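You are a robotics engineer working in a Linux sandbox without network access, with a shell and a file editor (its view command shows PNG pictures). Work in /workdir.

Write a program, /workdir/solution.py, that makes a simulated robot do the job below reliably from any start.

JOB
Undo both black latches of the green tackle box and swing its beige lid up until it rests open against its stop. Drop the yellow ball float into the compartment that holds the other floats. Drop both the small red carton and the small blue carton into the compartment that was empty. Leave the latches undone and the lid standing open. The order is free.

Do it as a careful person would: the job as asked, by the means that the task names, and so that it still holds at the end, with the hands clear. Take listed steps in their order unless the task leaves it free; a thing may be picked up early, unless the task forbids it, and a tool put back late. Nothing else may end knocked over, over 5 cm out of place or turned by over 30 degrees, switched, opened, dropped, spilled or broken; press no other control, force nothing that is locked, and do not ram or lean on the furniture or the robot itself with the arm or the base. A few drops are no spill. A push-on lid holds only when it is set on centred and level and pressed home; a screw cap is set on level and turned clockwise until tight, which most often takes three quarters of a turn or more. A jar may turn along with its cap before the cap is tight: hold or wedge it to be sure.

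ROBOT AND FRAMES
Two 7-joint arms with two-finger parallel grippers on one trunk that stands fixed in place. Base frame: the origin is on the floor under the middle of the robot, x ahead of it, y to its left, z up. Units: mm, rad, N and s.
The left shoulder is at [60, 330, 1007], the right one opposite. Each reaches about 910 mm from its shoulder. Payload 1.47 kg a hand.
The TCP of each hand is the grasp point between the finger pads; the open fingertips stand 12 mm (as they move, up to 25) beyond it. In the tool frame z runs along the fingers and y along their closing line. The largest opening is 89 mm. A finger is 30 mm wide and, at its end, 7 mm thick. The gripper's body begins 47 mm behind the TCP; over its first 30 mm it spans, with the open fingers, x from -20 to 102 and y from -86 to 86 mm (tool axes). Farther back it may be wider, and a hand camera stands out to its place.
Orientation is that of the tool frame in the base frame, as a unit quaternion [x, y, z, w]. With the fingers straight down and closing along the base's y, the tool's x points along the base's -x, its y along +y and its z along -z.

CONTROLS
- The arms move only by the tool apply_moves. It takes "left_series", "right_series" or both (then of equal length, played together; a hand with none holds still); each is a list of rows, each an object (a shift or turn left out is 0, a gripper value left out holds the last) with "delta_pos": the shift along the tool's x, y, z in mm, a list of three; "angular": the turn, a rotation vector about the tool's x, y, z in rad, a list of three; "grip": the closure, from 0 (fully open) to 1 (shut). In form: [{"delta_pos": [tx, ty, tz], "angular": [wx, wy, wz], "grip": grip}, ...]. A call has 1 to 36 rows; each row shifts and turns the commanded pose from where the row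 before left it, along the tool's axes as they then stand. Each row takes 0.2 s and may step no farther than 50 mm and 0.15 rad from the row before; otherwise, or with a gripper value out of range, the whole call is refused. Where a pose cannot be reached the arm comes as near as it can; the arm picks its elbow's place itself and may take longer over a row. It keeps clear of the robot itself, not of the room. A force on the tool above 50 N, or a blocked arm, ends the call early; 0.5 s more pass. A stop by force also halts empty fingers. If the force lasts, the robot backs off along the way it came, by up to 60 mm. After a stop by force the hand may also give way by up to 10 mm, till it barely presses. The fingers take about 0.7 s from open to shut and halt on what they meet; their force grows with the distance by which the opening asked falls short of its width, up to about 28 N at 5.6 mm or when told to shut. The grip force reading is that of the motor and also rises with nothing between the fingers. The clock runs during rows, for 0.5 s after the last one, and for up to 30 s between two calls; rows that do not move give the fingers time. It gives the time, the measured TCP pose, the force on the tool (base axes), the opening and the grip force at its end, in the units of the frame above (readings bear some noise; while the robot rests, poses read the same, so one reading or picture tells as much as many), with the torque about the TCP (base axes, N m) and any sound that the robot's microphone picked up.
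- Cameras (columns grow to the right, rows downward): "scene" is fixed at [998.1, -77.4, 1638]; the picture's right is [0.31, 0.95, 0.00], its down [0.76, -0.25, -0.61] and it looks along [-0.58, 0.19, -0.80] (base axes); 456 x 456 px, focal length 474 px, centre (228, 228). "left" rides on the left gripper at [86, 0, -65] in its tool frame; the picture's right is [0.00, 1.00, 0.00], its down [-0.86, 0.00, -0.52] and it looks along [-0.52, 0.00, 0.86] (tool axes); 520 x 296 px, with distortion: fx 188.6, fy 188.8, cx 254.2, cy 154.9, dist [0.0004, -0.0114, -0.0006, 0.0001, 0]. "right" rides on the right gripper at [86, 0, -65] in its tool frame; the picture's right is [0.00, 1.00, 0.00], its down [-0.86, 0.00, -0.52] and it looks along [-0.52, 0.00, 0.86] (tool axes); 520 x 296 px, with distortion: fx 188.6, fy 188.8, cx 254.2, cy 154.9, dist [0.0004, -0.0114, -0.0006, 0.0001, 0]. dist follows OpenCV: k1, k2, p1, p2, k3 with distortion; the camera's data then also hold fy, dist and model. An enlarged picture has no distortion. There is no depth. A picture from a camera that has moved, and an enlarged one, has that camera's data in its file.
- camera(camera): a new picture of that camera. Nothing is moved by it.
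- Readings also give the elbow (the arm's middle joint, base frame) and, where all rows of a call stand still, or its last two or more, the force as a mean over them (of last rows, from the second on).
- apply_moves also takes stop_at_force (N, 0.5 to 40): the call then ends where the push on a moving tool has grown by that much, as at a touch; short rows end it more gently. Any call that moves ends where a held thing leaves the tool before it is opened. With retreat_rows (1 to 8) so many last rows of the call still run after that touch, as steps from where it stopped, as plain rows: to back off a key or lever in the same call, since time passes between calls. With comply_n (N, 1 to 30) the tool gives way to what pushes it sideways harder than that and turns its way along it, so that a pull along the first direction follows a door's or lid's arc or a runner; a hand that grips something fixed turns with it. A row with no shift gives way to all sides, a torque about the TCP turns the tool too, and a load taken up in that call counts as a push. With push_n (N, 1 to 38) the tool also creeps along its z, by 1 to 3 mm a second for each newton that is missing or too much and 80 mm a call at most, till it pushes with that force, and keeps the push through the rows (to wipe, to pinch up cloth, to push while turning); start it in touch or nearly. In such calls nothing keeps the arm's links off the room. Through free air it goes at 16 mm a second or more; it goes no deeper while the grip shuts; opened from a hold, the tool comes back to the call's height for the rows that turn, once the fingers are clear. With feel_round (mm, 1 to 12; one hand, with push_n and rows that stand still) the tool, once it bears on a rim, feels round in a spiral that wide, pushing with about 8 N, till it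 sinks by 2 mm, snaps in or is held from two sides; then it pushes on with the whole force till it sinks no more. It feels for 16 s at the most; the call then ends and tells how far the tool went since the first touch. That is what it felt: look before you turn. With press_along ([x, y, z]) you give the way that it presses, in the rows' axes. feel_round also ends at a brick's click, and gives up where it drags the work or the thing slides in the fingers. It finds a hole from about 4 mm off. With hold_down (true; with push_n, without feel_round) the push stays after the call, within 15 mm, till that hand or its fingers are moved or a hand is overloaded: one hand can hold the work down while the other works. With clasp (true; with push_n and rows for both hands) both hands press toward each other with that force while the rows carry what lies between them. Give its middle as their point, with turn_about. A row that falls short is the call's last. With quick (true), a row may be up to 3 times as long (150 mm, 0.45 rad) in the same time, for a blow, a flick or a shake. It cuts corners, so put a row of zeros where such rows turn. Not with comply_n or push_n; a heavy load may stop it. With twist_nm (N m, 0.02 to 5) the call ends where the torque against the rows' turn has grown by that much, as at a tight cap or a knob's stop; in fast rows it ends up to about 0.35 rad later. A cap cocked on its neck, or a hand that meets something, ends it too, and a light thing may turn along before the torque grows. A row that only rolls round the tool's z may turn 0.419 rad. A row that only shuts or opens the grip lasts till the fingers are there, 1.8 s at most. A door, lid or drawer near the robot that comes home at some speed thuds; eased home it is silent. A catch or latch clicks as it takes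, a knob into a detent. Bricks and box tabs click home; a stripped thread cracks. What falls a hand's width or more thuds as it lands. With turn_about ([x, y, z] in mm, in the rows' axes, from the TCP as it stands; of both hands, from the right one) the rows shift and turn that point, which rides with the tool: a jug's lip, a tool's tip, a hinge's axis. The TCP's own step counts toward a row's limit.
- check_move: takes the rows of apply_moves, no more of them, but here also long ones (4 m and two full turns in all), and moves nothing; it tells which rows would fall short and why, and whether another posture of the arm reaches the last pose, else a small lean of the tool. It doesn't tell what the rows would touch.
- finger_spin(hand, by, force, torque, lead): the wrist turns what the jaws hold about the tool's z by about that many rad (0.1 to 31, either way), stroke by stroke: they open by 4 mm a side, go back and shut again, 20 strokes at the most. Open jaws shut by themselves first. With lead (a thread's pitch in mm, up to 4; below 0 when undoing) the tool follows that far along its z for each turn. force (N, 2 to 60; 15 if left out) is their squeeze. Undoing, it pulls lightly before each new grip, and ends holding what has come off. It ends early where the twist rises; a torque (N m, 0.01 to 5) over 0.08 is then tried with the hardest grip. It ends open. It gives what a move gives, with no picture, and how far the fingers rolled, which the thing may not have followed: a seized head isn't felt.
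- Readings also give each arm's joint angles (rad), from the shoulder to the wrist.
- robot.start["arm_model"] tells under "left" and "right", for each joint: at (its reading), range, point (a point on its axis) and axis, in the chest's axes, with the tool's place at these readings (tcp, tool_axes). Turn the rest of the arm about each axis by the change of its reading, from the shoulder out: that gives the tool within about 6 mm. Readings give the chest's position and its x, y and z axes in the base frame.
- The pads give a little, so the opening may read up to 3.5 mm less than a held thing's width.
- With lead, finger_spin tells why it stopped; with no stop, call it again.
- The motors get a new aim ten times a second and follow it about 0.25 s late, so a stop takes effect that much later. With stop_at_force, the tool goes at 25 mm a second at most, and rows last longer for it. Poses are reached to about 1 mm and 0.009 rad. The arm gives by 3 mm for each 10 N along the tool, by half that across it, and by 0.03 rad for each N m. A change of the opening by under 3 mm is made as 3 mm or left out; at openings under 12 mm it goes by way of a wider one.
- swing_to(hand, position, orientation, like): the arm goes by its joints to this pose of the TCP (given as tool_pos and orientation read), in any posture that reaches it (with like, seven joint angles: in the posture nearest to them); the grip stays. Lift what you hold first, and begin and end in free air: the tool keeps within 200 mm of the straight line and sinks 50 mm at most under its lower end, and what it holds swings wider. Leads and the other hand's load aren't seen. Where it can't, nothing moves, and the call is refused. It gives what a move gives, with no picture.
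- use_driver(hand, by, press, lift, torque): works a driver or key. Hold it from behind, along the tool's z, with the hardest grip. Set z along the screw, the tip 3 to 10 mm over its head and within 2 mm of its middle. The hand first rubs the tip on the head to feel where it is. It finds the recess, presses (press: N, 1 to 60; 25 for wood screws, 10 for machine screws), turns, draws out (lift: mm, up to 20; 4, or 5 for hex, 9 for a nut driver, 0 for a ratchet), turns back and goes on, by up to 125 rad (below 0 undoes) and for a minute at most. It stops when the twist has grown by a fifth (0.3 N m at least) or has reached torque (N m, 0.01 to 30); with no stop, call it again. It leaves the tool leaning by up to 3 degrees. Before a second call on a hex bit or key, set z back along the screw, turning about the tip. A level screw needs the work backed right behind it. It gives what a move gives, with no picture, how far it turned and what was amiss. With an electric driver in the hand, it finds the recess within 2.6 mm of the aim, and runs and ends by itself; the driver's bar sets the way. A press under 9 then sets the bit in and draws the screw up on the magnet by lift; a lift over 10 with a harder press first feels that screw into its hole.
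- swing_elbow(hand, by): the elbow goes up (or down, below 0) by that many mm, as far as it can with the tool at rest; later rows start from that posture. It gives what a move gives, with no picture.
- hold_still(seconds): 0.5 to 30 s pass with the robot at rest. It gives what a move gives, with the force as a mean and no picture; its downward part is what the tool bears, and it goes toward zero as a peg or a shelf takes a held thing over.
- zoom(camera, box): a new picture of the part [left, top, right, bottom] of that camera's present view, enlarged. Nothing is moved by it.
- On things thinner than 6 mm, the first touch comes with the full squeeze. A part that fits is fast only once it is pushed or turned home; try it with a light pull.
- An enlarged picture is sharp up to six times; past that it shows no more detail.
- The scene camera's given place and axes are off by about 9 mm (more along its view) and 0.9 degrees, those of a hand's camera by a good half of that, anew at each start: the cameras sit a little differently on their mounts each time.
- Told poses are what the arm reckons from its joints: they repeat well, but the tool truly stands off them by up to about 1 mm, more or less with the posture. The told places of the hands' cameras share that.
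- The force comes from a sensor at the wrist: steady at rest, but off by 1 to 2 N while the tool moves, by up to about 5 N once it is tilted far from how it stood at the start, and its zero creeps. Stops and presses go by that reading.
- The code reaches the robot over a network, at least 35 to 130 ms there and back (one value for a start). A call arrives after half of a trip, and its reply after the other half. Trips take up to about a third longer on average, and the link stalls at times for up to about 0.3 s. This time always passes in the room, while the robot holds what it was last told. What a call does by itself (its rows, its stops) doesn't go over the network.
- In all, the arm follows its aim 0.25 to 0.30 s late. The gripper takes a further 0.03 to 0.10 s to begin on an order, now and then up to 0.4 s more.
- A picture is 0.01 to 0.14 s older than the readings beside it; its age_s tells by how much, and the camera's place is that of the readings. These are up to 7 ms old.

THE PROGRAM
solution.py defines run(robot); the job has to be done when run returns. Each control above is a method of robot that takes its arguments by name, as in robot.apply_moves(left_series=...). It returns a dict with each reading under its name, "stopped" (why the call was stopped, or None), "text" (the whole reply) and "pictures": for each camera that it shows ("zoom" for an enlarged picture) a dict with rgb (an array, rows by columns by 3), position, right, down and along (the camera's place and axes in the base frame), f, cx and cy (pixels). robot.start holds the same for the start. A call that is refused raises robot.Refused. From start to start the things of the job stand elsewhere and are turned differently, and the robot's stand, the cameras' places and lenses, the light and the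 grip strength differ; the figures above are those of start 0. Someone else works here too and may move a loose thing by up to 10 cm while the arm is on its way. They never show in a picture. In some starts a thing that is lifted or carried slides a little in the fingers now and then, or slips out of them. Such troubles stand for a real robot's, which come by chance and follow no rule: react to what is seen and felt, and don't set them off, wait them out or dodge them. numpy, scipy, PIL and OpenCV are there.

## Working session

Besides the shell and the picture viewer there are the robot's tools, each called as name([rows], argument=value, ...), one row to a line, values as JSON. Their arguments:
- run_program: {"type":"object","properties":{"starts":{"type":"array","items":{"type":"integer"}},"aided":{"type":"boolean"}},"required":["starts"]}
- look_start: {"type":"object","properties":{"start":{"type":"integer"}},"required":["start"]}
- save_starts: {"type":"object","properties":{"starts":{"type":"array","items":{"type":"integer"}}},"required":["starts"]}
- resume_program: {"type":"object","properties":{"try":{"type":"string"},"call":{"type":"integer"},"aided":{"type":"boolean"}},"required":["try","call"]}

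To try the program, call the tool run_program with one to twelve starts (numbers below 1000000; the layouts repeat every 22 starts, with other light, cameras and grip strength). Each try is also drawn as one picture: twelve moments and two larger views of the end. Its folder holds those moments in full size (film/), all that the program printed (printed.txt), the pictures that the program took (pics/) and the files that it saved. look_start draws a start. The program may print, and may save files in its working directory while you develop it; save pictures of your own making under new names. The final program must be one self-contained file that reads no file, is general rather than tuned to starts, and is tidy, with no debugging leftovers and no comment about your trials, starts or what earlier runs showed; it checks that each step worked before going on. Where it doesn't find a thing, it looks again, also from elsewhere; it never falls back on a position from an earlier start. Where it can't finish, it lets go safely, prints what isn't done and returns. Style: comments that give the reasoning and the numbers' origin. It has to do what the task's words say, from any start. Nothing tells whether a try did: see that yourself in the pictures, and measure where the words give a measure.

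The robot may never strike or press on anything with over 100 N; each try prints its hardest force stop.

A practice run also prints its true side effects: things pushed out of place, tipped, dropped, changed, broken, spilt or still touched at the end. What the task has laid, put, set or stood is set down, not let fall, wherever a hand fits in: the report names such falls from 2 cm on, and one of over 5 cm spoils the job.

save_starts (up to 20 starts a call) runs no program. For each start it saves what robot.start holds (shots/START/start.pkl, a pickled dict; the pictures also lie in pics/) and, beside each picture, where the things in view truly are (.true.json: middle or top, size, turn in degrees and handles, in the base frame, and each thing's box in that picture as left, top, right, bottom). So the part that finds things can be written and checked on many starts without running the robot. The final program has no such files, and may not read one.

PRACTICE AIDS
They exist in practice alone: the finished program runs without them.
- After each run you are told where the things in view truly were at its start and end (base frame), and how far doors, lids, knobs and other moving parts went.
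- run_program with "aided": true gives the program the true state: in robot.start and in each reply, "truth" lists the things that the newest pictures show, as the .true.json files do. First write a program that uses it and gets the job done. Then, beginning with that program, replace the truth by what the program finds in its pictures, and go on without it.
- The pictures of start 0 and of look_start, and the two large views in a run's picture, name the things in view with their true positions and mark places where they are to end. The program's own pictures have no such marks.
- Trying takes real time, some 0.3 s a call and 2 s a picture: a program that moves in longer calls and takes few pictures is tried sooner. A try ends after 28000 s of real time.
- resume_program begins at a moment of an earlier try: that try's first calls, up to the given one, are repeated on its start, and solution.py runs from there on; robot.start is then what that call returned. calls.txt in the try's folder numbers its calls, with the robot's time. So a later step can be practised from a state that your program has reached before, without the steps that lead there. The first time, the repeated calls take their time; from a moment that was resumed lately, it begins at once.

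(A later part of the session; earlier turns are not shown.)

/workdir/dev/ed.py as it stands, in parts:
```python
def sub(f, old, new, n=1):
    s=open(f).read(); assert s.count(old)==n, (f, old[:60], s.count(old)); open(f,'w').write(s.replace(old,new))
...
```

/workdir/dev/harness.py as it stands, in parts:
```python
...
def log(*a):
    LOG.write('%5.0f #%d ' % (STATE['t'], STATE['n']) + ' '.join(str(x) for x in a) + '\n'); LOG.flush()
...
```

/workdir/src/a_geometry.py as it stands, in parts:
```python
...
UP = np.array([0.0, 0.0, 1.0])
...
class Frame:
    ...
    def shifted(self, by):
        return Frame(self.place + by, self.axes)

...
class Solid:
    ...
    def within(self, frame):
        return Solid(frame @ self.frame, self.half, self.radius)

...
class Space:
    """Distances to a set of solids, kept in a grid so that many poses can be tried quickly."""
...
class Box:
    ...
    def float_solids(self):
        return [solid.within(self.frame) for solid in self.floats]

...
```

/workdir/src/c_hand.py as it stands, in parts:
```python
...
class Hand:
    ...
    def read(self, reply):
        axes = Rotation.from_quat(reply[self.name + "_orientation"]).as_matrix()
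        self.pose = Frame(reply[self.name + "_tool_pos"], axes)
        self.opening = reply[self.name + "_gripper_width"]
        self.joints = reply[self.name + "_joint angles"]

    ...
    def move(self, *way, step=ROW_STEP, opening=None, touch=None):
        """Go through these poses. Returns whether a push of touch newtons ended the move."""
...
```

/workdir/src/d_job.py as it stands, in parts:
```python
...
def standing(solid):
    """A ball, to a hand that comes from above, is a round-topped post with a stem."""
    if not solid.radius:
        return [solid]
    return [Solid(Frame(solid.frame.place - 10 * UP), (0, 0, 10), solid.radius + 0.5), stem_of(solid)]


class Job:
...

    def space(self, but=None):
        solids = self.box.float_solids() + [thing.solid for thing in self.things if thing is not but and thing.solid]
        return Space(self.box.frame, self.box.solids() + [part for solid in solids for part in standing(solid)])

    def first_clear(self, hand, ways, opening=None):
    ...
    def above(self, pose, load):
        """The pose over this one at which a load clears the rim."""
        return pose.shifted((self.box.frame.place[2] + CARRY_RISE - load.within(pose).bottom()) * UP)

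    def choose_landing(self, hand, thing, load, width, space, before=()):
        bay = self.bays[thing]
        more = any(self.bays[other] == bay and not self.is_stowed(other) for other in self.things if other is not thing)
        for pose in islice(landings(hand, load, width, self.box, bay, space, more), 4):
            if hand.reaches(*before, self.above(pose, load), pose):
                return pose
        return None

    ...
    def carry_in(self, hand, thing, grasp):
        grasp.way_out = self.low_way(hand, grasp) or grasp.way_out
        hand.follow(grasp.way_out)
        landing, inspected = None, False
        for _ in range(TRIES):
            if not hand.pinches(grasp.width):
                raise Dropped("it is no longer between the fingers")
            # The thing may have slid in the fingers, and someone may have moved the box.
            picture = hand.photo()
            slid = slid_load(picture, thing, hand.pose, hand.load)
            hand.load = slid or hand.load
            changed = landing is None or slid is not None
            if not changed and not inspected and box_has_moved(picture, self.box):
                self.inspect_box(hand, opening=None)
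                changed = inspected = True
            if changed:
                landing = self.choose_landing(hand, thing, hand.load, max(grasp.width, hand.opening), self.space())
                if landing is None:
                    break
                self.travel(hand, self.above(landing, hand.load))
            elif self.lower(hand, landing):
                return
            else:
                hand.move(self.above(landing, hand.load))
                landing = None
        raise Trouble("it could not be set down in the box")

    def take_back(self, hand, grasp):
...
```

```bash
cd /workdir && cat src/a_geometry.py; cat dev/ed.py; cat dev/build.sh; cat dev/sum.py
```

```text
"""Open the tackle box and put the yellow float and the two cartons into it.

The hand cameras find the box, and their mounts are calibrated on its lid. One hand pins the
light box down while the other pulls a latch off. The lid is swung up by its tab. Each loose
thing is then looked at closely, gripped lightly and set down on the floor of its compartment.
Every step is checked in a new picture and repeated if it did not work.

Lengths are in mm, angles in degrees, forces in N.
"""
import heapq
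from contextlib import suppress
from functools import lru_cache
from itertools import islice, product

import cv2
import numpy as np
from scipy.ndimage import gaussian_filter1d, map_coordinates
from scipy.optimize import least_squares, minimize
from scipy.spatial.transform import Rotation


class Trouble(Exception):
    """A step did not work; the text tells why."""


# ------------------------------------------------------------------------------------ geometry

UP = np.array([0.0, 0.0, 1.0])
DOWN = np.diag([-1.0, 1.0, -1.0])  # tool axes with the fingers down, closing along y


def turn(x=0.0, y=0.0, z=0.0):
    """The matrix of a rotation vector."""
    return cv2.Rodrigues(np.radians([x, y, z], dtype=float))[0]


def angle_between(axes, other):
    return np.degrees(Rotation.from_matrix(axes.T @ other).magnitude())


class Frame:
    """A place with axes; a @ b is the frame that stands at b within a."""

    def __init__(self, place=(0, 0, 0), axes=np.eye(3)):
        self.place = np.array(place, float)
        self.axes = axes

    def __matmul__(self, other):
        return Frame(self.out(other.place), self.axes @ other.axes)

    def out(self, points):
        return np.asarray(points) @ self.axes.T + self.place

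    def into(self, points):
        return (np.asarray(points) - self.place) @ self.axes

    def inverse(self):
        return Frame(self.into([0, 0, 0]), self.axes.T)

    def shifted(self, by):
        return Frame(self.place + by, self.axes)

    def backed(self, by):
        """A tool pose drawn back along its fingers."""
        return self.shifted(-by * self.axes[:, 2])

    def heading(self):
        return np.degrees(np.arctan2(self.axes[1, 0], self.axes[0, 0]))


def level(x, y, z, heading):
    return Frame((x, y, z), turn(z=heading))


class Solid:
    """A cuboid of the given half sizes, grown by a radius (a ball if the sizes are nil)."""

    def __init__(self, frame, half, radius=0.0):
        self.frame, self.half, self.radius = frame, np.array(half, float), radius

    def within(self, frame):
        return Solid(frame @ self.frame, self.half, self.radius)

    def moved(self, shift, rotation):
        """The same solid shifted, and turned about its middle."""
        return Solid(Frame(self.frame.place + shift, turn(*rotation) @ self.frame.axes), self.half, self.radius)

    def tilt(self):
        return np.degrees(np.arccos(np.clip(self.frame.axes[2, 2], -1, 1)))

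    def bottom(self):
        return self.frame.place[2] - np.abs(self.frame.axes[2]) @ self.half - self.radius

    def corners(self):
        return self.frame.out(np.array(list(product((-1, 1), repeat=3))) * (self.half + self.radius))

    def distance(self, points):
        beyond = np.abs(self.frame.into(points)) - self.half
        return np.linalg.norm(np.maximum(beyond, 0), axis=-1) - self.radius

    def surface(self, spacing):
        """Points that cover the surface."""
        size = self.half + self.radius
        steps = [np.linspace(-1, 1, int(np.ceil(2 * s / spacing)) + 1) for s in size]
        cube = np.stack(np.meshgrid(*steps), -1).reshape(-1, 3)
        shell = cube[np.abs(cube).max(1) == 1]
        round_part = self.radius * shell / np.linalg.norm(shell, axis=1, keepdims=True)
        return self.frame.out(shell * self.half + round_part)

    def hides(self, eye, points, margin):
        """Which sight lines from the eye to the points pass through it (the slab test)."""
        start = self.frame.into(eye)
        way = self.frame.into(points) - start + 1e-9
        size = self.half + self.radius + margin
        one, other = (-size - start) / way, (size - start) / way
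        enter, leave = np.minimum(one, other).max(-1), np.maximum(one, other).min(-1)
        return (enter < leave) & (enter < 1) & (enter > 0)


def block(x, y, z):
    """The solid that fills these three ranges."""
    ranges = np.array([x, y, z], float)
    return Solid(Frame(ranges.mean(1)), np.ptp(ranges, axis=1) / 2)


class Space:
    """Distances to a set of solids, kept in a grid so that many poses can be tried quickly."""

    CELL = 2.0
    FAR = 14.0  # more room than this is of no further use

    def __init__(self, frame, solids):
        self.frame = frame
        solids = [solid.within(frame.inverse()) for solid in solids]
        corners = np.concatenate([solid.corners() for solid in solids])
        self.low = corners.min(0) - self.FAR - self.CELL
        self.grid = np.full(self.cells(corners.max(0) + self.FAR) + 2, self.FAR, np.float32)
        for solid in solids:
            first = self.cells(solid.corners().min(0) - self.FAR)
            last = self.cells(solid.corners().max(0) + self.FAR)
            part = tuple(slice(a, b + 1) for a, b in zip(first, last))
            points = np.moveaxis(np.mgrid[part], 0, -1) * self.CELL + self.low
            self.grid[part] = np.minimum(self.grid[part], solid.distance(points))

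    def cells(self, points):
        return np.rint((points - self.low) / self.CELL).astype(np.int32)

    def gap(self, points):
        """The least distance to any solid for each cloud in points (..., n, 3)."""
        cells = np.moveaxis(self.cells(self.frame.into(points)), -1, 0)
        return self.grid.take(np.ravel_multi_index(cells, self.grid.shape, mode="clip")).min(-1)


# ------------------------------------------------------------------------------- the gripper

FULL_OPENING = 88.7  # the reading of the open gripper
CAMERA_PLACE = np.array([86.0, 0.0, -65.0])  # in the tool frame, from the robot's data sheet


def tip_length(opening):
    """How far the fingertips stand beyond the TCP: they swing on 55 mm links, from 12 to 25."""
    return np.sqrt(55.0 ** 2 - (opening / 2 - 9.0) ** 2) - 30.0


def finger_solids(opening):
    """Pads, their backing and the outer links of both fingers, as measured on the gripper."""
    face, tip = opening / 2, tip_length(opening)
    openings = (0, 44, 62, FULL_OPENING)
    knuckle = np.array([0, np.interp(opening, openings, (51, 70, 76, 85)),
                        np.interp(opening, openings, (-36, -48, -54, -67))])
    finger = [block((-15, 15), (face, face + 7), (tip - 39, tip)),
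              block((-9, 9), (face, face + 13), (tip - 45, tip - 8)),
              block((-13, 13), (face + 4, face + 16), (tip - 51, tip - 39))]
    for start, end in (([0, face + 14, tip - 41], knuckle), (knuckle, [0, 50, -85])):
        way = np.subtract(end, start)
        link = block((-9, 9), (0, np.linalg.norm(way)), (-10, 0))
        finger.append(link.within(Frame(start, turn(x=np.degrees(np.arctan2(way[2], way[1]))))))
    return finger + [solid.within(Frame(axes=turn(z=180))) for solid in finger]


HAND_BODY = [block((-28, 28), (-50, 50), (-80, -46)),  # palm
             block((-37, 37), (-50, 50), (-150, -80)),  # motor housing
             block((-57, -30), (-16, 16), (-116, -79)),  # connector box
             block((72, 106), (-15, 15), (-97, -65)),  # camera
             block((33, 72), (-15, 15), (-125, -90)),  # its strut
             block((-45, 45), (-45, 45), (-260, -150))]  # wrist


@lru_cache(maxsize=None)
def hand_points(opening):
    """The hand's surface; the fingers densely enough that no wall passes between the points."""
    return np.concatenate([solid.surface(7) for solid in finger_solids(opening)]
                          + [solid.surface(18) for solid in HAND_BODY])


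# ------------------------------------------------------------------------------------ the box
# Sizes as measured on the box. Its frame lies on the table under its middle; x runs from the
# latches to the hinge.

HALF_DEPTH, HALF_WIDTH, RIM, FLOOR, WALL = 85.0, 155.0, 62.0, 4.0, 4.0
LID_TOP = 70.0
HINGE = (87.0, 0.0, RIM)
LID_STOP = 104.0  # the angle at which the lid rests against its stop
TAB_REACH, TAB_WIDTH = 181.0, 60.0  # from the hinge to the middle of the lid's tab; its width
LATCH_PIVOT_X, LATCH_Y, LATCH_PIVOT_Z = -89.0, 95.0, 43.0
LATCH_STOP = 80.0  # the angle of a latch that is folded right out
BAYS = (-102.0, 0.0, 102.0)  # y of the three compartments' middles
BAY_HALF = np.array([81.0, 49.0])


class Box:
    def __init__(self, frame):
        self.frame = frame
        self.lid = 0.0
        self.latches = {1: 0.0, -1: 0.0}  # by side: 1 is the left one
        self.floats = []  # those that were in it from the start, in its own frame

    def hinge(self, angle):
        return self.frame @ Frame(HINGE, turn(y=angle))

    def lid_solids(self, angle):
        plate = block((-172, -2), (-HALF_WIDTH, HALF_WIDTH), (0, LID_TOP - RIM))
        tab = block((-189, -172), (-TAB_WIDTH / 2, TAB_WIDTH / 2), (2, LID_TOP - RIM))
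        return [solid.within(self.hinge(angle)) for solid in (plate, tab)]

    def latch_solids(self, side, angle):
        """A latch is a T: an upright plate, and a cap that reaches over the lid."""
        pivot = self.frame @ Frame((LATCH_PIVOT_X, side * LATCH_Y, LATCH_PIVOT_Z), turn(y=-angle))
        plate, cap = block((-2, 2), (-17, 17), (-3, 32)), block((-11, 11), (-17, 17), (28, 32))
        return [solid.within(pivot) for solid in (plate, cap)]

    def body(self):
        return block((-HALF_DEPTH, HALF_DEPTH), (-HALF_WIDTH, HALF_WIDTH), (0, RIM)).within(self.frame)

    def wall_solids(self):
        depth, width, height = (-HALF_DEPTH, HALF_DEPTH), (-HALF_WIDTH, HALF_WIDTH), (0, RIM)
        walls = [block((x, x + WALL), width, height) for x in (-HALF_DEPTH, BAY_HALF[0])]
        walls += [block(depth, (y, y + WALL), height)
                  for y in (-HALF_WIDTH, *(bay + BAY_HALF[1] for bay in BAYS))]
        walls += [block((-93, -HALF_DEPTH), (y - 24, y + 24), (37, 49))  # the latches' bearings
                  for y in (-LATCH_Y, LATCH_Y)]
        return [solid.within(self.frame) for solid in walls]

    def solids(self):
        solids = self.wall_solids() + self.lid_solids(self.lid)
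        for side, angle in self.latches.items():
            solids += self.latch_solids(side, angle)
        return solids

    def float_solids(self):
        return [solid.within(self.frame) for solid in self.floats]

    def bay_at(self, point):
        """The compartment that lies under a point, or None."""
        x, y, _ = self.frame.into(point)
        if abs(x) > HALF_DEPTH or abs(y) > HALF_WIDTH:
            return None
        return min(BAYS, key=lambda bay: abs(bay - y))

    def ground_at(self, point):
        """The height of the table, or of the box's floor, under a point."""
        return self.frame.place[2] + (0.0 if self.bay_at(point) is None else FLOOR)


def sub(f, old, new, n=1):
    s=open(f).read(); assert s.count(old)==n, (f, old[:60], s.count(old)); open(f,'w').write(s.replace(old,new))
def between(f, a, b, new):
    s=open(f).read(); i=s.index(a); j=s.index(b,i) if b else len(s); open(f,'w').write(s[:i]+new+s[j:])
A,B,C,D=['/workdir/src/'+x for x in ('a_geometry.py','b_vision.py','c_hand.py','d_job.py')]
H='/workdir/dev/harness.py'
#!/bin/sh
# build.sh [final]
cd /workdir
if [ "$1" = final ]; then cat src/*.py > solution.py; else cat src/*.py dev/harness.py $1 > solution.py; fi
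python3 -c "import ast;ast.parse(open('solution.py').read())" && wc -l solution.py
import sys,re,glob
for d in sorted(sum((glob.glob(f'/workdir/runs/{a}_*') for a in sys.argv[1:]),[])):
    L=open(d+'/log.txt').read().split('\n')
    g=lambda k:[l for l in L if k in l]
    box=[re.search(r'\[ *([\d.-]+) +([\d.-]+)',l).groups() for l in g('BOX True')]
    lid=[l for i,l in enumerate(L) if ' 21 [' in l and 'w 60' in l or ' 21 [' in l and 'w 59' in l]
    print('==',d.split('/')[-1],L[-2][:12],'box',box[:1],box[-1:],'pulls',len(g('>> pull_latch')),'raise',len(g('>> raise')),'push',len(g('>> push_lid')),'picks',len(g('>> pick')),'boxfalse',len(g('BOX False')),'chk',len(g('CHECK '))-len(g('BOXCHECK')),'moved',len(g('BOXCHECK True')),'/',len(g('BOXCHECK')),[re.search(r'F \[.*?\]',l).group() for l in lid])
    print('    bays',[l.split()[4] for l in g(' BAY ')],'loc',[re.search(r'\] ([01]\.\d\d)',l).group(1) for l in g('LOCATED')],'slid',[l[10:130] for l in g('SLID')])
    for l in g('PRINT'):
        if 'all done' not in l: print('   ',l[:200])
    if g('Traceback'): print('\n'.join(L[-6:]))
```

```bash
cd /workdir && cat > /tmp/e.py <<'EOF'
exec(open('/workdir/dev/ed.py').read())
sub(D, '''    def space(self, but=None):
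        solids = self.box.float_solids() + [thing.solid for thing in self.things if thing is not but and thing.solid]
        return Space(self.box.frame, self.box.solids() + [part for solid in solids for part in standing(solid)])
''', '''    def space(self, but=None, barred=()):
        solids = [thing.solid for thing in self.things if thing is not but and thing.solid]
        solids += [*self.box.float_solids(), *barred]
        return Space(self.box.frame, self.box.solids() + [part for solid in solids for part in standing(solid)])
''')
sub(D, '''        landing, inspected = None, False
''', '''        landing, inspected, barred = None, False, []
''')
sub(D, '''                landing = self.choose_landing(hand, thing, hand.load, max(grasp.width, hand.opening), self.space())
''', '''                width = max(grasp.width, hand.opening)
                landing = self.choose_landing(hand, thing, hand.load, width, self.space(barred=barred))
''')
sub(D, '''            else:
                hand.move(self.above(landing, hand.load))
                landing = None
''', '''            else:  # it met something that the pictures did not show, so another spot is tried
                barred.append(hand.load.within(landing))
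                hand.move(self.above(landing, hand.load))
                landing = None
''')
EOF
python3 /tmp/e.py && dev/build.sh && awk 'length>120' src/*.py | wc -l
```

```text
1720 solution.py
0
```

run_program(starts=[2020,111,112], aided=true)

```text
start 2020: the program ran to its end; ended at 313 s after 208 calls; force stops 0; side effects: none; picture: runs/041_start2020/film.png
truly, at the start (base frame, mm): left tackle box latch middle [561.0, 95.0, 823.0], turned to -0.0 degrees (shut 0.0, open 80.0); right tackle box latch middle [561.0, -95.0, 823.0], turned to -0.0 degrees (shut 0.0, open 80.0); tackle box lid middle [649.0, 0.0, 827.0], turned to -0.0 degrees (shut 0.0, open 104.0); fishing float middle [552.0, -299.0, 778.0], turned 35.0 degrees; carton of swivels middle [539.0, -431.0, 770.0], turned 105.0 degrees; carton of snaps middle [718.0, 275.0, 770.0], turned 87.0 degrees
truly, at the end (base frame, mm): left tackle box latch middle [553.0, 90.0, 807.0], turned to 80.0 degrees (shut 0.0, open 80.0); right tackle box latch middle [556.0, -100.0, 807.0], turned to 80.0 degrees (shut 0.0, open 80.0); tackle box lid middle [776.0, 0.0, 906.0], turned to 104.0 degrees (shut 0.0, open 104.0); fishing float middle [662.0, -29.0, 782.0], turned 33.0 degrees; tackle box float compartment top [663.0, -3.0, 764.0], turned -89.0 degrees; carton of swivels middle [704.0, -112.0, 774.0], turned 90.0 degrees; tackle box flasher compartment top [665.0, -105.0, 764.0], turned -89.0 degrees; carton of snaps middle [640.0, -109.0, 774.0], turned 122.0 degrees; small lead sinker middle [598.0, 105.0, 770.0], turned -91.0 degrees
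truly, parts that move: left tackle box latch turns from 0 (shut) to 80 (open) degrees: -0 at the start, -0 to 80 on the way, 80 at the end; right tackle box latch turns from 0 (shut) to 80 (open) degrees: -0 at the start, -0 to 80 on the way, 80 at the end; tackle box lid turns from 0 (shut) to 104 (open) degrees: -0 at the start, -0 to 104 on the way, 104 at the end
all done

start 111: the program ran to its end; ended at 337 s after 230 calls; force stops 0; side effects: none; picture: runs/041_start111/film.png
truly, at the start (base frame, mm): left tackle box latch middle [561.0, 145.0, 823.0], turned to -0.0 degrees (shut 0.0, open 80.0); right tackle box latch middle [561.0, -45.0, 823.0], turned to -0.0 degrees (shut 0.0, open 80.0); tackle box lid middle [649.0, 50.0, 827.0], turned to -0.0 degrees (shut 0.0, open 104.0); fishing float middle [637.0, -254.0, 778.0], turned 63.0 degrees; carton of swivels middle [515.0, -472.0, 770.0], turned 158.0 degrees; carton of snaps middle [651.0, 314.0, 770.0], turned 162.0 degrees
truly, at the end (base frame, mm): left tackle box latch middle [548.0, 140.0, 807.0], turned to 80.0 degrees (shut 0.0, open 80.0); right tackle box latch middle [550.0, -50.0, 807.0], turned to 80.0 degrees (shut 0.0, open 80.0); tackle box lid middle [770.0, 47.0, 906.0], turned to 104.0 degrees (shut 0.0, open 104.0); fishing float middle [608.0, 77.0, 782.0], turned 61.0 degrees; tackle box float compartment top [657.0, 45.0, 764.0], turned -90.0 degrees; carton of swivels middle [695.0, -68.0, 774.0], turned 90.0 degrees; tackle box flasher compartment top [658.0, -57.0, 764.0], turned -90.0 degrees; carton of snaps middle [637.0, -48.0, 774.0], turned 120.0 degrees; small lead sinker middle [594.0, 154.0, 770.0], turned -92.0 degrees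; small lead sinker middle [624.0, 146.0, 770.0], turned -99.0 degrees
truly, parts that move: left tackle box latch turns from 0 (shut) to 80 (open) degrees: -0 at the start, -0 to 80 on the way, 80 at the end; right tackle box latch turns from 0 (shut) to 80 (open) degrees: -0 at the start, -0 to 80 on the way, 80 at the end; tackle box lid turns from 0 (shut) to 104 (open) degrees: -0 at the start, -0 to 104 on the way, 104 at the end
all done

start 112: the program ran to its end; ended at 328 s after 228 calls; force stops 0; side effects: none; picture: runs/041_start112/film.png
truly, at the start (base frame, mm): left tackle box latch middle [561.0, 145.0, 823.0], turned to -0.0 degrees (shut 0.0, open 80.0); right tackle box latch middle [561.0, -45.0, 823.0], turned to -0.0 degrees (shut 0.0, open 80.0); tackle box lid middle [649.0, 50.0, 827.0], turned to -0.0 degrees (shut 0.0, open 104.0); fishing float middle [704.0, -279.0, 778.0], turned -114.0 degrees; carton of swivels middle [501.0, -407.0, 770.0], turned 56.0 degrees; carton of snaps middle [639.0, 248.0, 770.0], turned 31.0 degrees
truly, at the end (base frame, mm): left tackle box latch middle [550.0, 141.0, 807.0], turned to 80.0 degrees (shut 0.0, open 80.0); right tackle box latch middle [556.0, -49.0, 807.0], turned to 80.0 degrees (shut 0.0, open 80.0); tackle box lid middle [774.0, 53.0, 906.0], turned to 104.0 degrees (shut 0.0, open 104.0); fishing float middle [667.0, 21.0, 782.0], turned -128.0 degrees; tackle box float compartment top [661.0, 48.0, 764.0], turned -88.0 degrees; carton of swivels middle [703.0, -62.0, 774.0], turned 93.0 degrees; tackle box flasher compartment top [664.0, -54.0, 764.0], turned -88.0 degrees; carton of snaps middle [638.0, -41.0, 774.0], turned 3.0 degrees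; small lead sinker middle [596.0, 157.0, 770.0], turned -91.0 degrees; small lead sinker middle [625.0, 149.0, 770.0], turned -98.0 degrees
truly, parts that move: left tackle box latch turns from 0 (shut) to 80 (open) degrees: -0 at the start, -0 to 80 on the way, 80 at the end; right tackle box latch turns from 0 (shut) to 80 (open) degrees: -0 at the start, -0 to 80 on the way, 80 at the end; tackle box lid turns from 0 (shut) to 104 (open) degrees: -0 at the start, -0 to 104 on the way, 104 at the end
trying the yellow float again, since it no longer lies where it was seen
all done
```

```bash
cd /workdir && cat > dev/inj_lower.py <<'EOF'

_lower = Job.lower; _seen = {'n': 0}
def _fail_lower(job, hand, landing):
    _seen['n'] += 1
    if _seen['n'] % 2:
        hand.move(hand.aim.shifted(-15 * UP)); log('INJECTED stop'); return False
    return _lower(job, hand, landing)
Job.lower = _fail_lower
EOF
dev/build.sh dev/inj_lower.py
```

```text
1728 solution.py
```

run_program(starts=[113,114,115,120], aided=true)

```text
start 113: the program ran to its end; ended at 410 s after 281 calls; force stops 0; side effects: none; picture: runs/042_start113/film.png
truly, at the start (base frame, mm): left tackle box latch middle [561.0, 145.0, 823.0], turned to -0.0 degrees (shut 0.0, open 80.0); right tackle box latch middle [561.0, -45.0, 823.0], turned to -0.0 degrees (shut 0.0, open 80.0); tackle box lid middle [649.0, 50.0, 827.0], turned to -0.0 degrees (shut 0.0, open 104.0); fishing float middle [524.0, -117.0, 778.0], turned 65.0 degrees; carton of swivels middle [518.0, -210.0, 770.0], turned 115.0 degrees; carton of snaps middle [508.0, 211.0, 770.0], turned 146.0 degrees
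truly, at the end (base frame, mm): left tackle box latch middle [554.0, 144.0, 807.0], turned to 80.0 degrees (shut 0.0, open 80.0); right tackle box latch middle [557.0, -46.0, 807.0], turned to 80.0 degrees (shut 0.0, open 80.0); tackle box lid middle [777.0, 52.0, 906.0], turned to 104.0 degrees (shut 0.0, open 104.0); fishing float middle [613.0, 62.0, 780.0], turned 111.0 degrees; tackle box float compartment top [664.0, 50.0, 764.0], turned -89.0 degrees; carton of swivels middle [642.0, -65.0, 774.0], turned 91.0 degrees; tackle box flasher compartment top [666.0, -52.0, 764.0], turned -89.0 degrees; carton of snaps middle [705.0, -54.0, 774.0], turned 120.0 degrees; small lead sinker middle [600.0, 159.0, 770.0], turned -92.0 degrees; small lead sinker middle [630.0, 151.0, 770.0], turned -98.0 degrees
truly, parts that move: left tackle box latch turns from 0 (shut) to 80 (open) degrees: -0 at the start, -0 to 80 on the way, 80 at the end; right tackle box latch turns from 0 (shut) to 80 (open) degrees: -0 at the start, -0 to 80 on the way, 80 at the end; tackle box lid turns from 0 (shut) to 104 (open) degrees: -0 at the start, -0 to 104 on the way, 104 at the end
trying the red carton again, since it no longer lies where it was seen
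trying the red carton again, since it could not be set down in the box
all done

start 114: the program ran to its end; ended at 376 s after 275 calls; force stops 0; side effects: none; picture: runs/042_start114/film.png
truly, at the start (base frame, mm): left tackle box latch middle [561.0, 195.0, 823.0], turned to -0.0 degrees (shut 0.0, open 80.0); right tackle box latch middle [561.0, 5.0, 823.0], turned to -0.0 degrees (shut 0.0, open 80.0); tackle box lid middle [649.0, 100.0, 827.0], turned to -0.0 degrees (shut 0.0, open 104.0); fishing float middle [548.0, -362.0, 778.0], turned -136.0 degrees; carton of swivels middle [579.0, -447.0, 770.0], turned 170.0 degrees; carton of snaps middle [609.0, 318.0, 770.0], turned -6.0 degrees
truly, at the end (base frame, mm): left tackle box latch middle [543.0, 188.0, 807.0], turned to 80.0 degrees (shut 0.0, open 80.0); right tackle box latch middle [549.0, -2.0, 807.0], turned to 80.0 degrees (shut 0.0, open 80.0); tackle box lid middle [767.0, 101.0, 906.0], turned to 104.0 degrees (shut 0.0, open 104.0); fishing float middle [609.0, 107.0, 782.0], turned -138.0 degrees; tackle box float compartment top [654.0, 96.0, 764.0], turned -88.0 degrees; carton of swivels middle [633.0, -19.0, 774.0], turned -133.0 degrees; tackle box flasher compartment top [658.0, -6.0, 764.0], turned -88.0 degrees; carton of snaps middle [699.0, -3.0, 774.0], turned -45.0 degrees; small lead sinker middle [589.0, 204.0, 770.0], turned -90.0 degrees; small lead sinker middle [619.0, 197.0, 770.0], turned -97.0 degrees; medium lead sinker middle [650.0, 205.0, 772.0], turned -78.0 degrees
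truly, parts that move: left tackle box latch turns from 0 (shut) to 80 (open) degrees: -0 at the start, -0 to 80 on the way, 80 at the end; right tackle box latch turns from 0 (shut) to 80 (open) degrees: -0 at the start, -0 to 80 on the way, 80 at the end; tackle box lid turns from 0 (shut) to 104 (open) degrees: -0 at the start, -0 to 104 on the way, 104 at the end
trying the red carton again, since it could not be set down in the box
all done

start 115: the program ran to its end; ended at 319 s after 232 calls; force stops 0; side effects: none; picture: runs/042_start115/film.png
truly, at the start (base frame, mm): left tackle box latch middle [561.0, 195.0, 823.0], turned to -0.0 degrees (shut 0.0, open 80.0); right tackle box latch middle [561.0, 5.0, 823.0], turned to -0.0 degrees (shut 0.0, open 80.0); tackle box lid middle [649.0, 100.0, 827.0], turned to -0.0 degrees (shut 0.0, open 104.0); fishing float middle [519.0, -265.0, 778.0], turned -128.0 degrees; carton of swivels middle [683.0, -183.0, 770.0], turned -128.0 degrees; carton of snaps middle [682.0, 403.0, 770.0], turned 14.0 degrees
truly, at the end (base frame, mm): left tackle box latch middle [550.0, 195.0, 807.0], turned to 80.0 degrees (shut 0.0, open 80.0); right tackle box latch middle [552.0, 5.0, 807.0], turned to 80.0 degrees (shut 0.0, open 80.0); tackle box lid middle [773.0, 103.0, 907.0], turned to 104.0 degrees (shut 0.0, open 104.0); fishing float middle [702.0, 128.0, 782.0], turned -125.0 degrees; tackle box float compartment top [660.0, 101.0, 764.0], turned -89.0 degrees; carton of swivels middle [631.0, -6.0, 774.0], turned -60.0 degrees; tackle box flasher compartment top [661.0, -1.0, 764.0], turned -89.0 degrees; carton of snaps middle [680.0, 16.0, 774.0], turned 136.0 degrees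; small lead sinker middle [596.0, 210.0, 770.0], turned -92.0 degrees; small lead sinker middle [626.0, 202.0, 770.0], turned -99.0 degrees; medium lead sinker middle [658.0, 210.0, 772.0], turned -79.0 degrees
truly, parts that move: left tackle box latch turns from 0 (shut) to 80 (open) degrees: -0 at the start, -0 to 80 on the way, 80 at the end; right tackle box latch turns from 0 (shut) to 80 (open) degrees: -0 at the start, -0 to 80 on the way, 80 at the end; tackle box lid turns from 0 (shut) to 104 (open) degrees: -0 at the start, -0 to 104 on the way, 104 at the end
all done

start 120: the program ran to its end; ended at 419 s after 287 calls; force stops 0; side effects: none; picture: runs/042_start120/film.png
truly, at the start (base frame, mm): left tackle box latch middle [511.0, 95.0, 823.0], turned to -0.0 degrees (shut 0.0, open 80.0); right tackle box latch middle [511.0, -95.0, 823.0], turned to -0.0 degrees (shut 0.0, open 80.0); tackle box lid middle [599.0, 0.0, 827.0], turned to -0.0 degrees (shut 0.0, open 104.0); fishing float middle [557.0, -430.0, 778.0], turned 146.0 degrees; carton of swivels middle [467.0, -120.0, 770.0], turned -140.0 degrees; carton of snaps middle [536.0, 270.0, 770.0], turned 129.0 degrees
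truly, at the end (base frame, mm): left tackle box latch middle [500.0, 92.0, 807.0], turned to 80.0 degrees (shut 0.0, open 80.0); right tackle box latch middle [507.0, -98.0, 807.0], turned to 80.0 degrees (shut 0.0, open 80.0); tackle box lid middle [724.0, 6.0, 906.0], turned to 104.0 degrees (shut 0.0, open 104.0); fishing float middle [621.0, -28.0, 782.0], turned 129.0 degrees; tackle box float compartment top [612.0, 0.0, 764.0], turned -88.0 degrees; carton of swivels middle [591.0, -110.0, 774.0], turned -57.0 degrees; tackle box flasher compartment top [616.0, -102.0, 764.0], turned -88.0 degrees; carton of snaps middle [657.0, -86.0, 774.0], turned 78.0 degrees; small lead sinker middle [545.0, 108.0, 770.0], turned -90.0 degrees; small lead sinker middle [575.0, 100.0, 770.0], turned -97.0 degrees
truly, parts that move: left tackle box latch turns from 0 (shut) to 80 (open) degrees: -0 at the start, -0 to 80 on the way, 80 at the end; right tackle box latch turns from 0 (shut) to 80 (open) degrees: -0 at the start, -0 to 80 on the way, 80 at the end; tackle box lid turns from 0 (shut) to 104 (open) degrees: -0 at the start, -0 to 104 on the way, 104 at the end
trying the yellow float again, since it slipped out of the right hand
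trying the red carton again, since it could not be set down in the box
all done
```

```bash
cd /workdir && dev/build.sh final && cp solution.py dev/final_candidate_3.py && md5sum solution.py && awk 'length>120' solution.py | wc -l && grep -n "truth\|pickle\|open(" solution.py; python3 -m pyflakes solution.py 2>/dev/null
```

```text
1646 solution.py
bb8ad3f21ba84678f8ca95e2d172e8fe  solution.py
0
```

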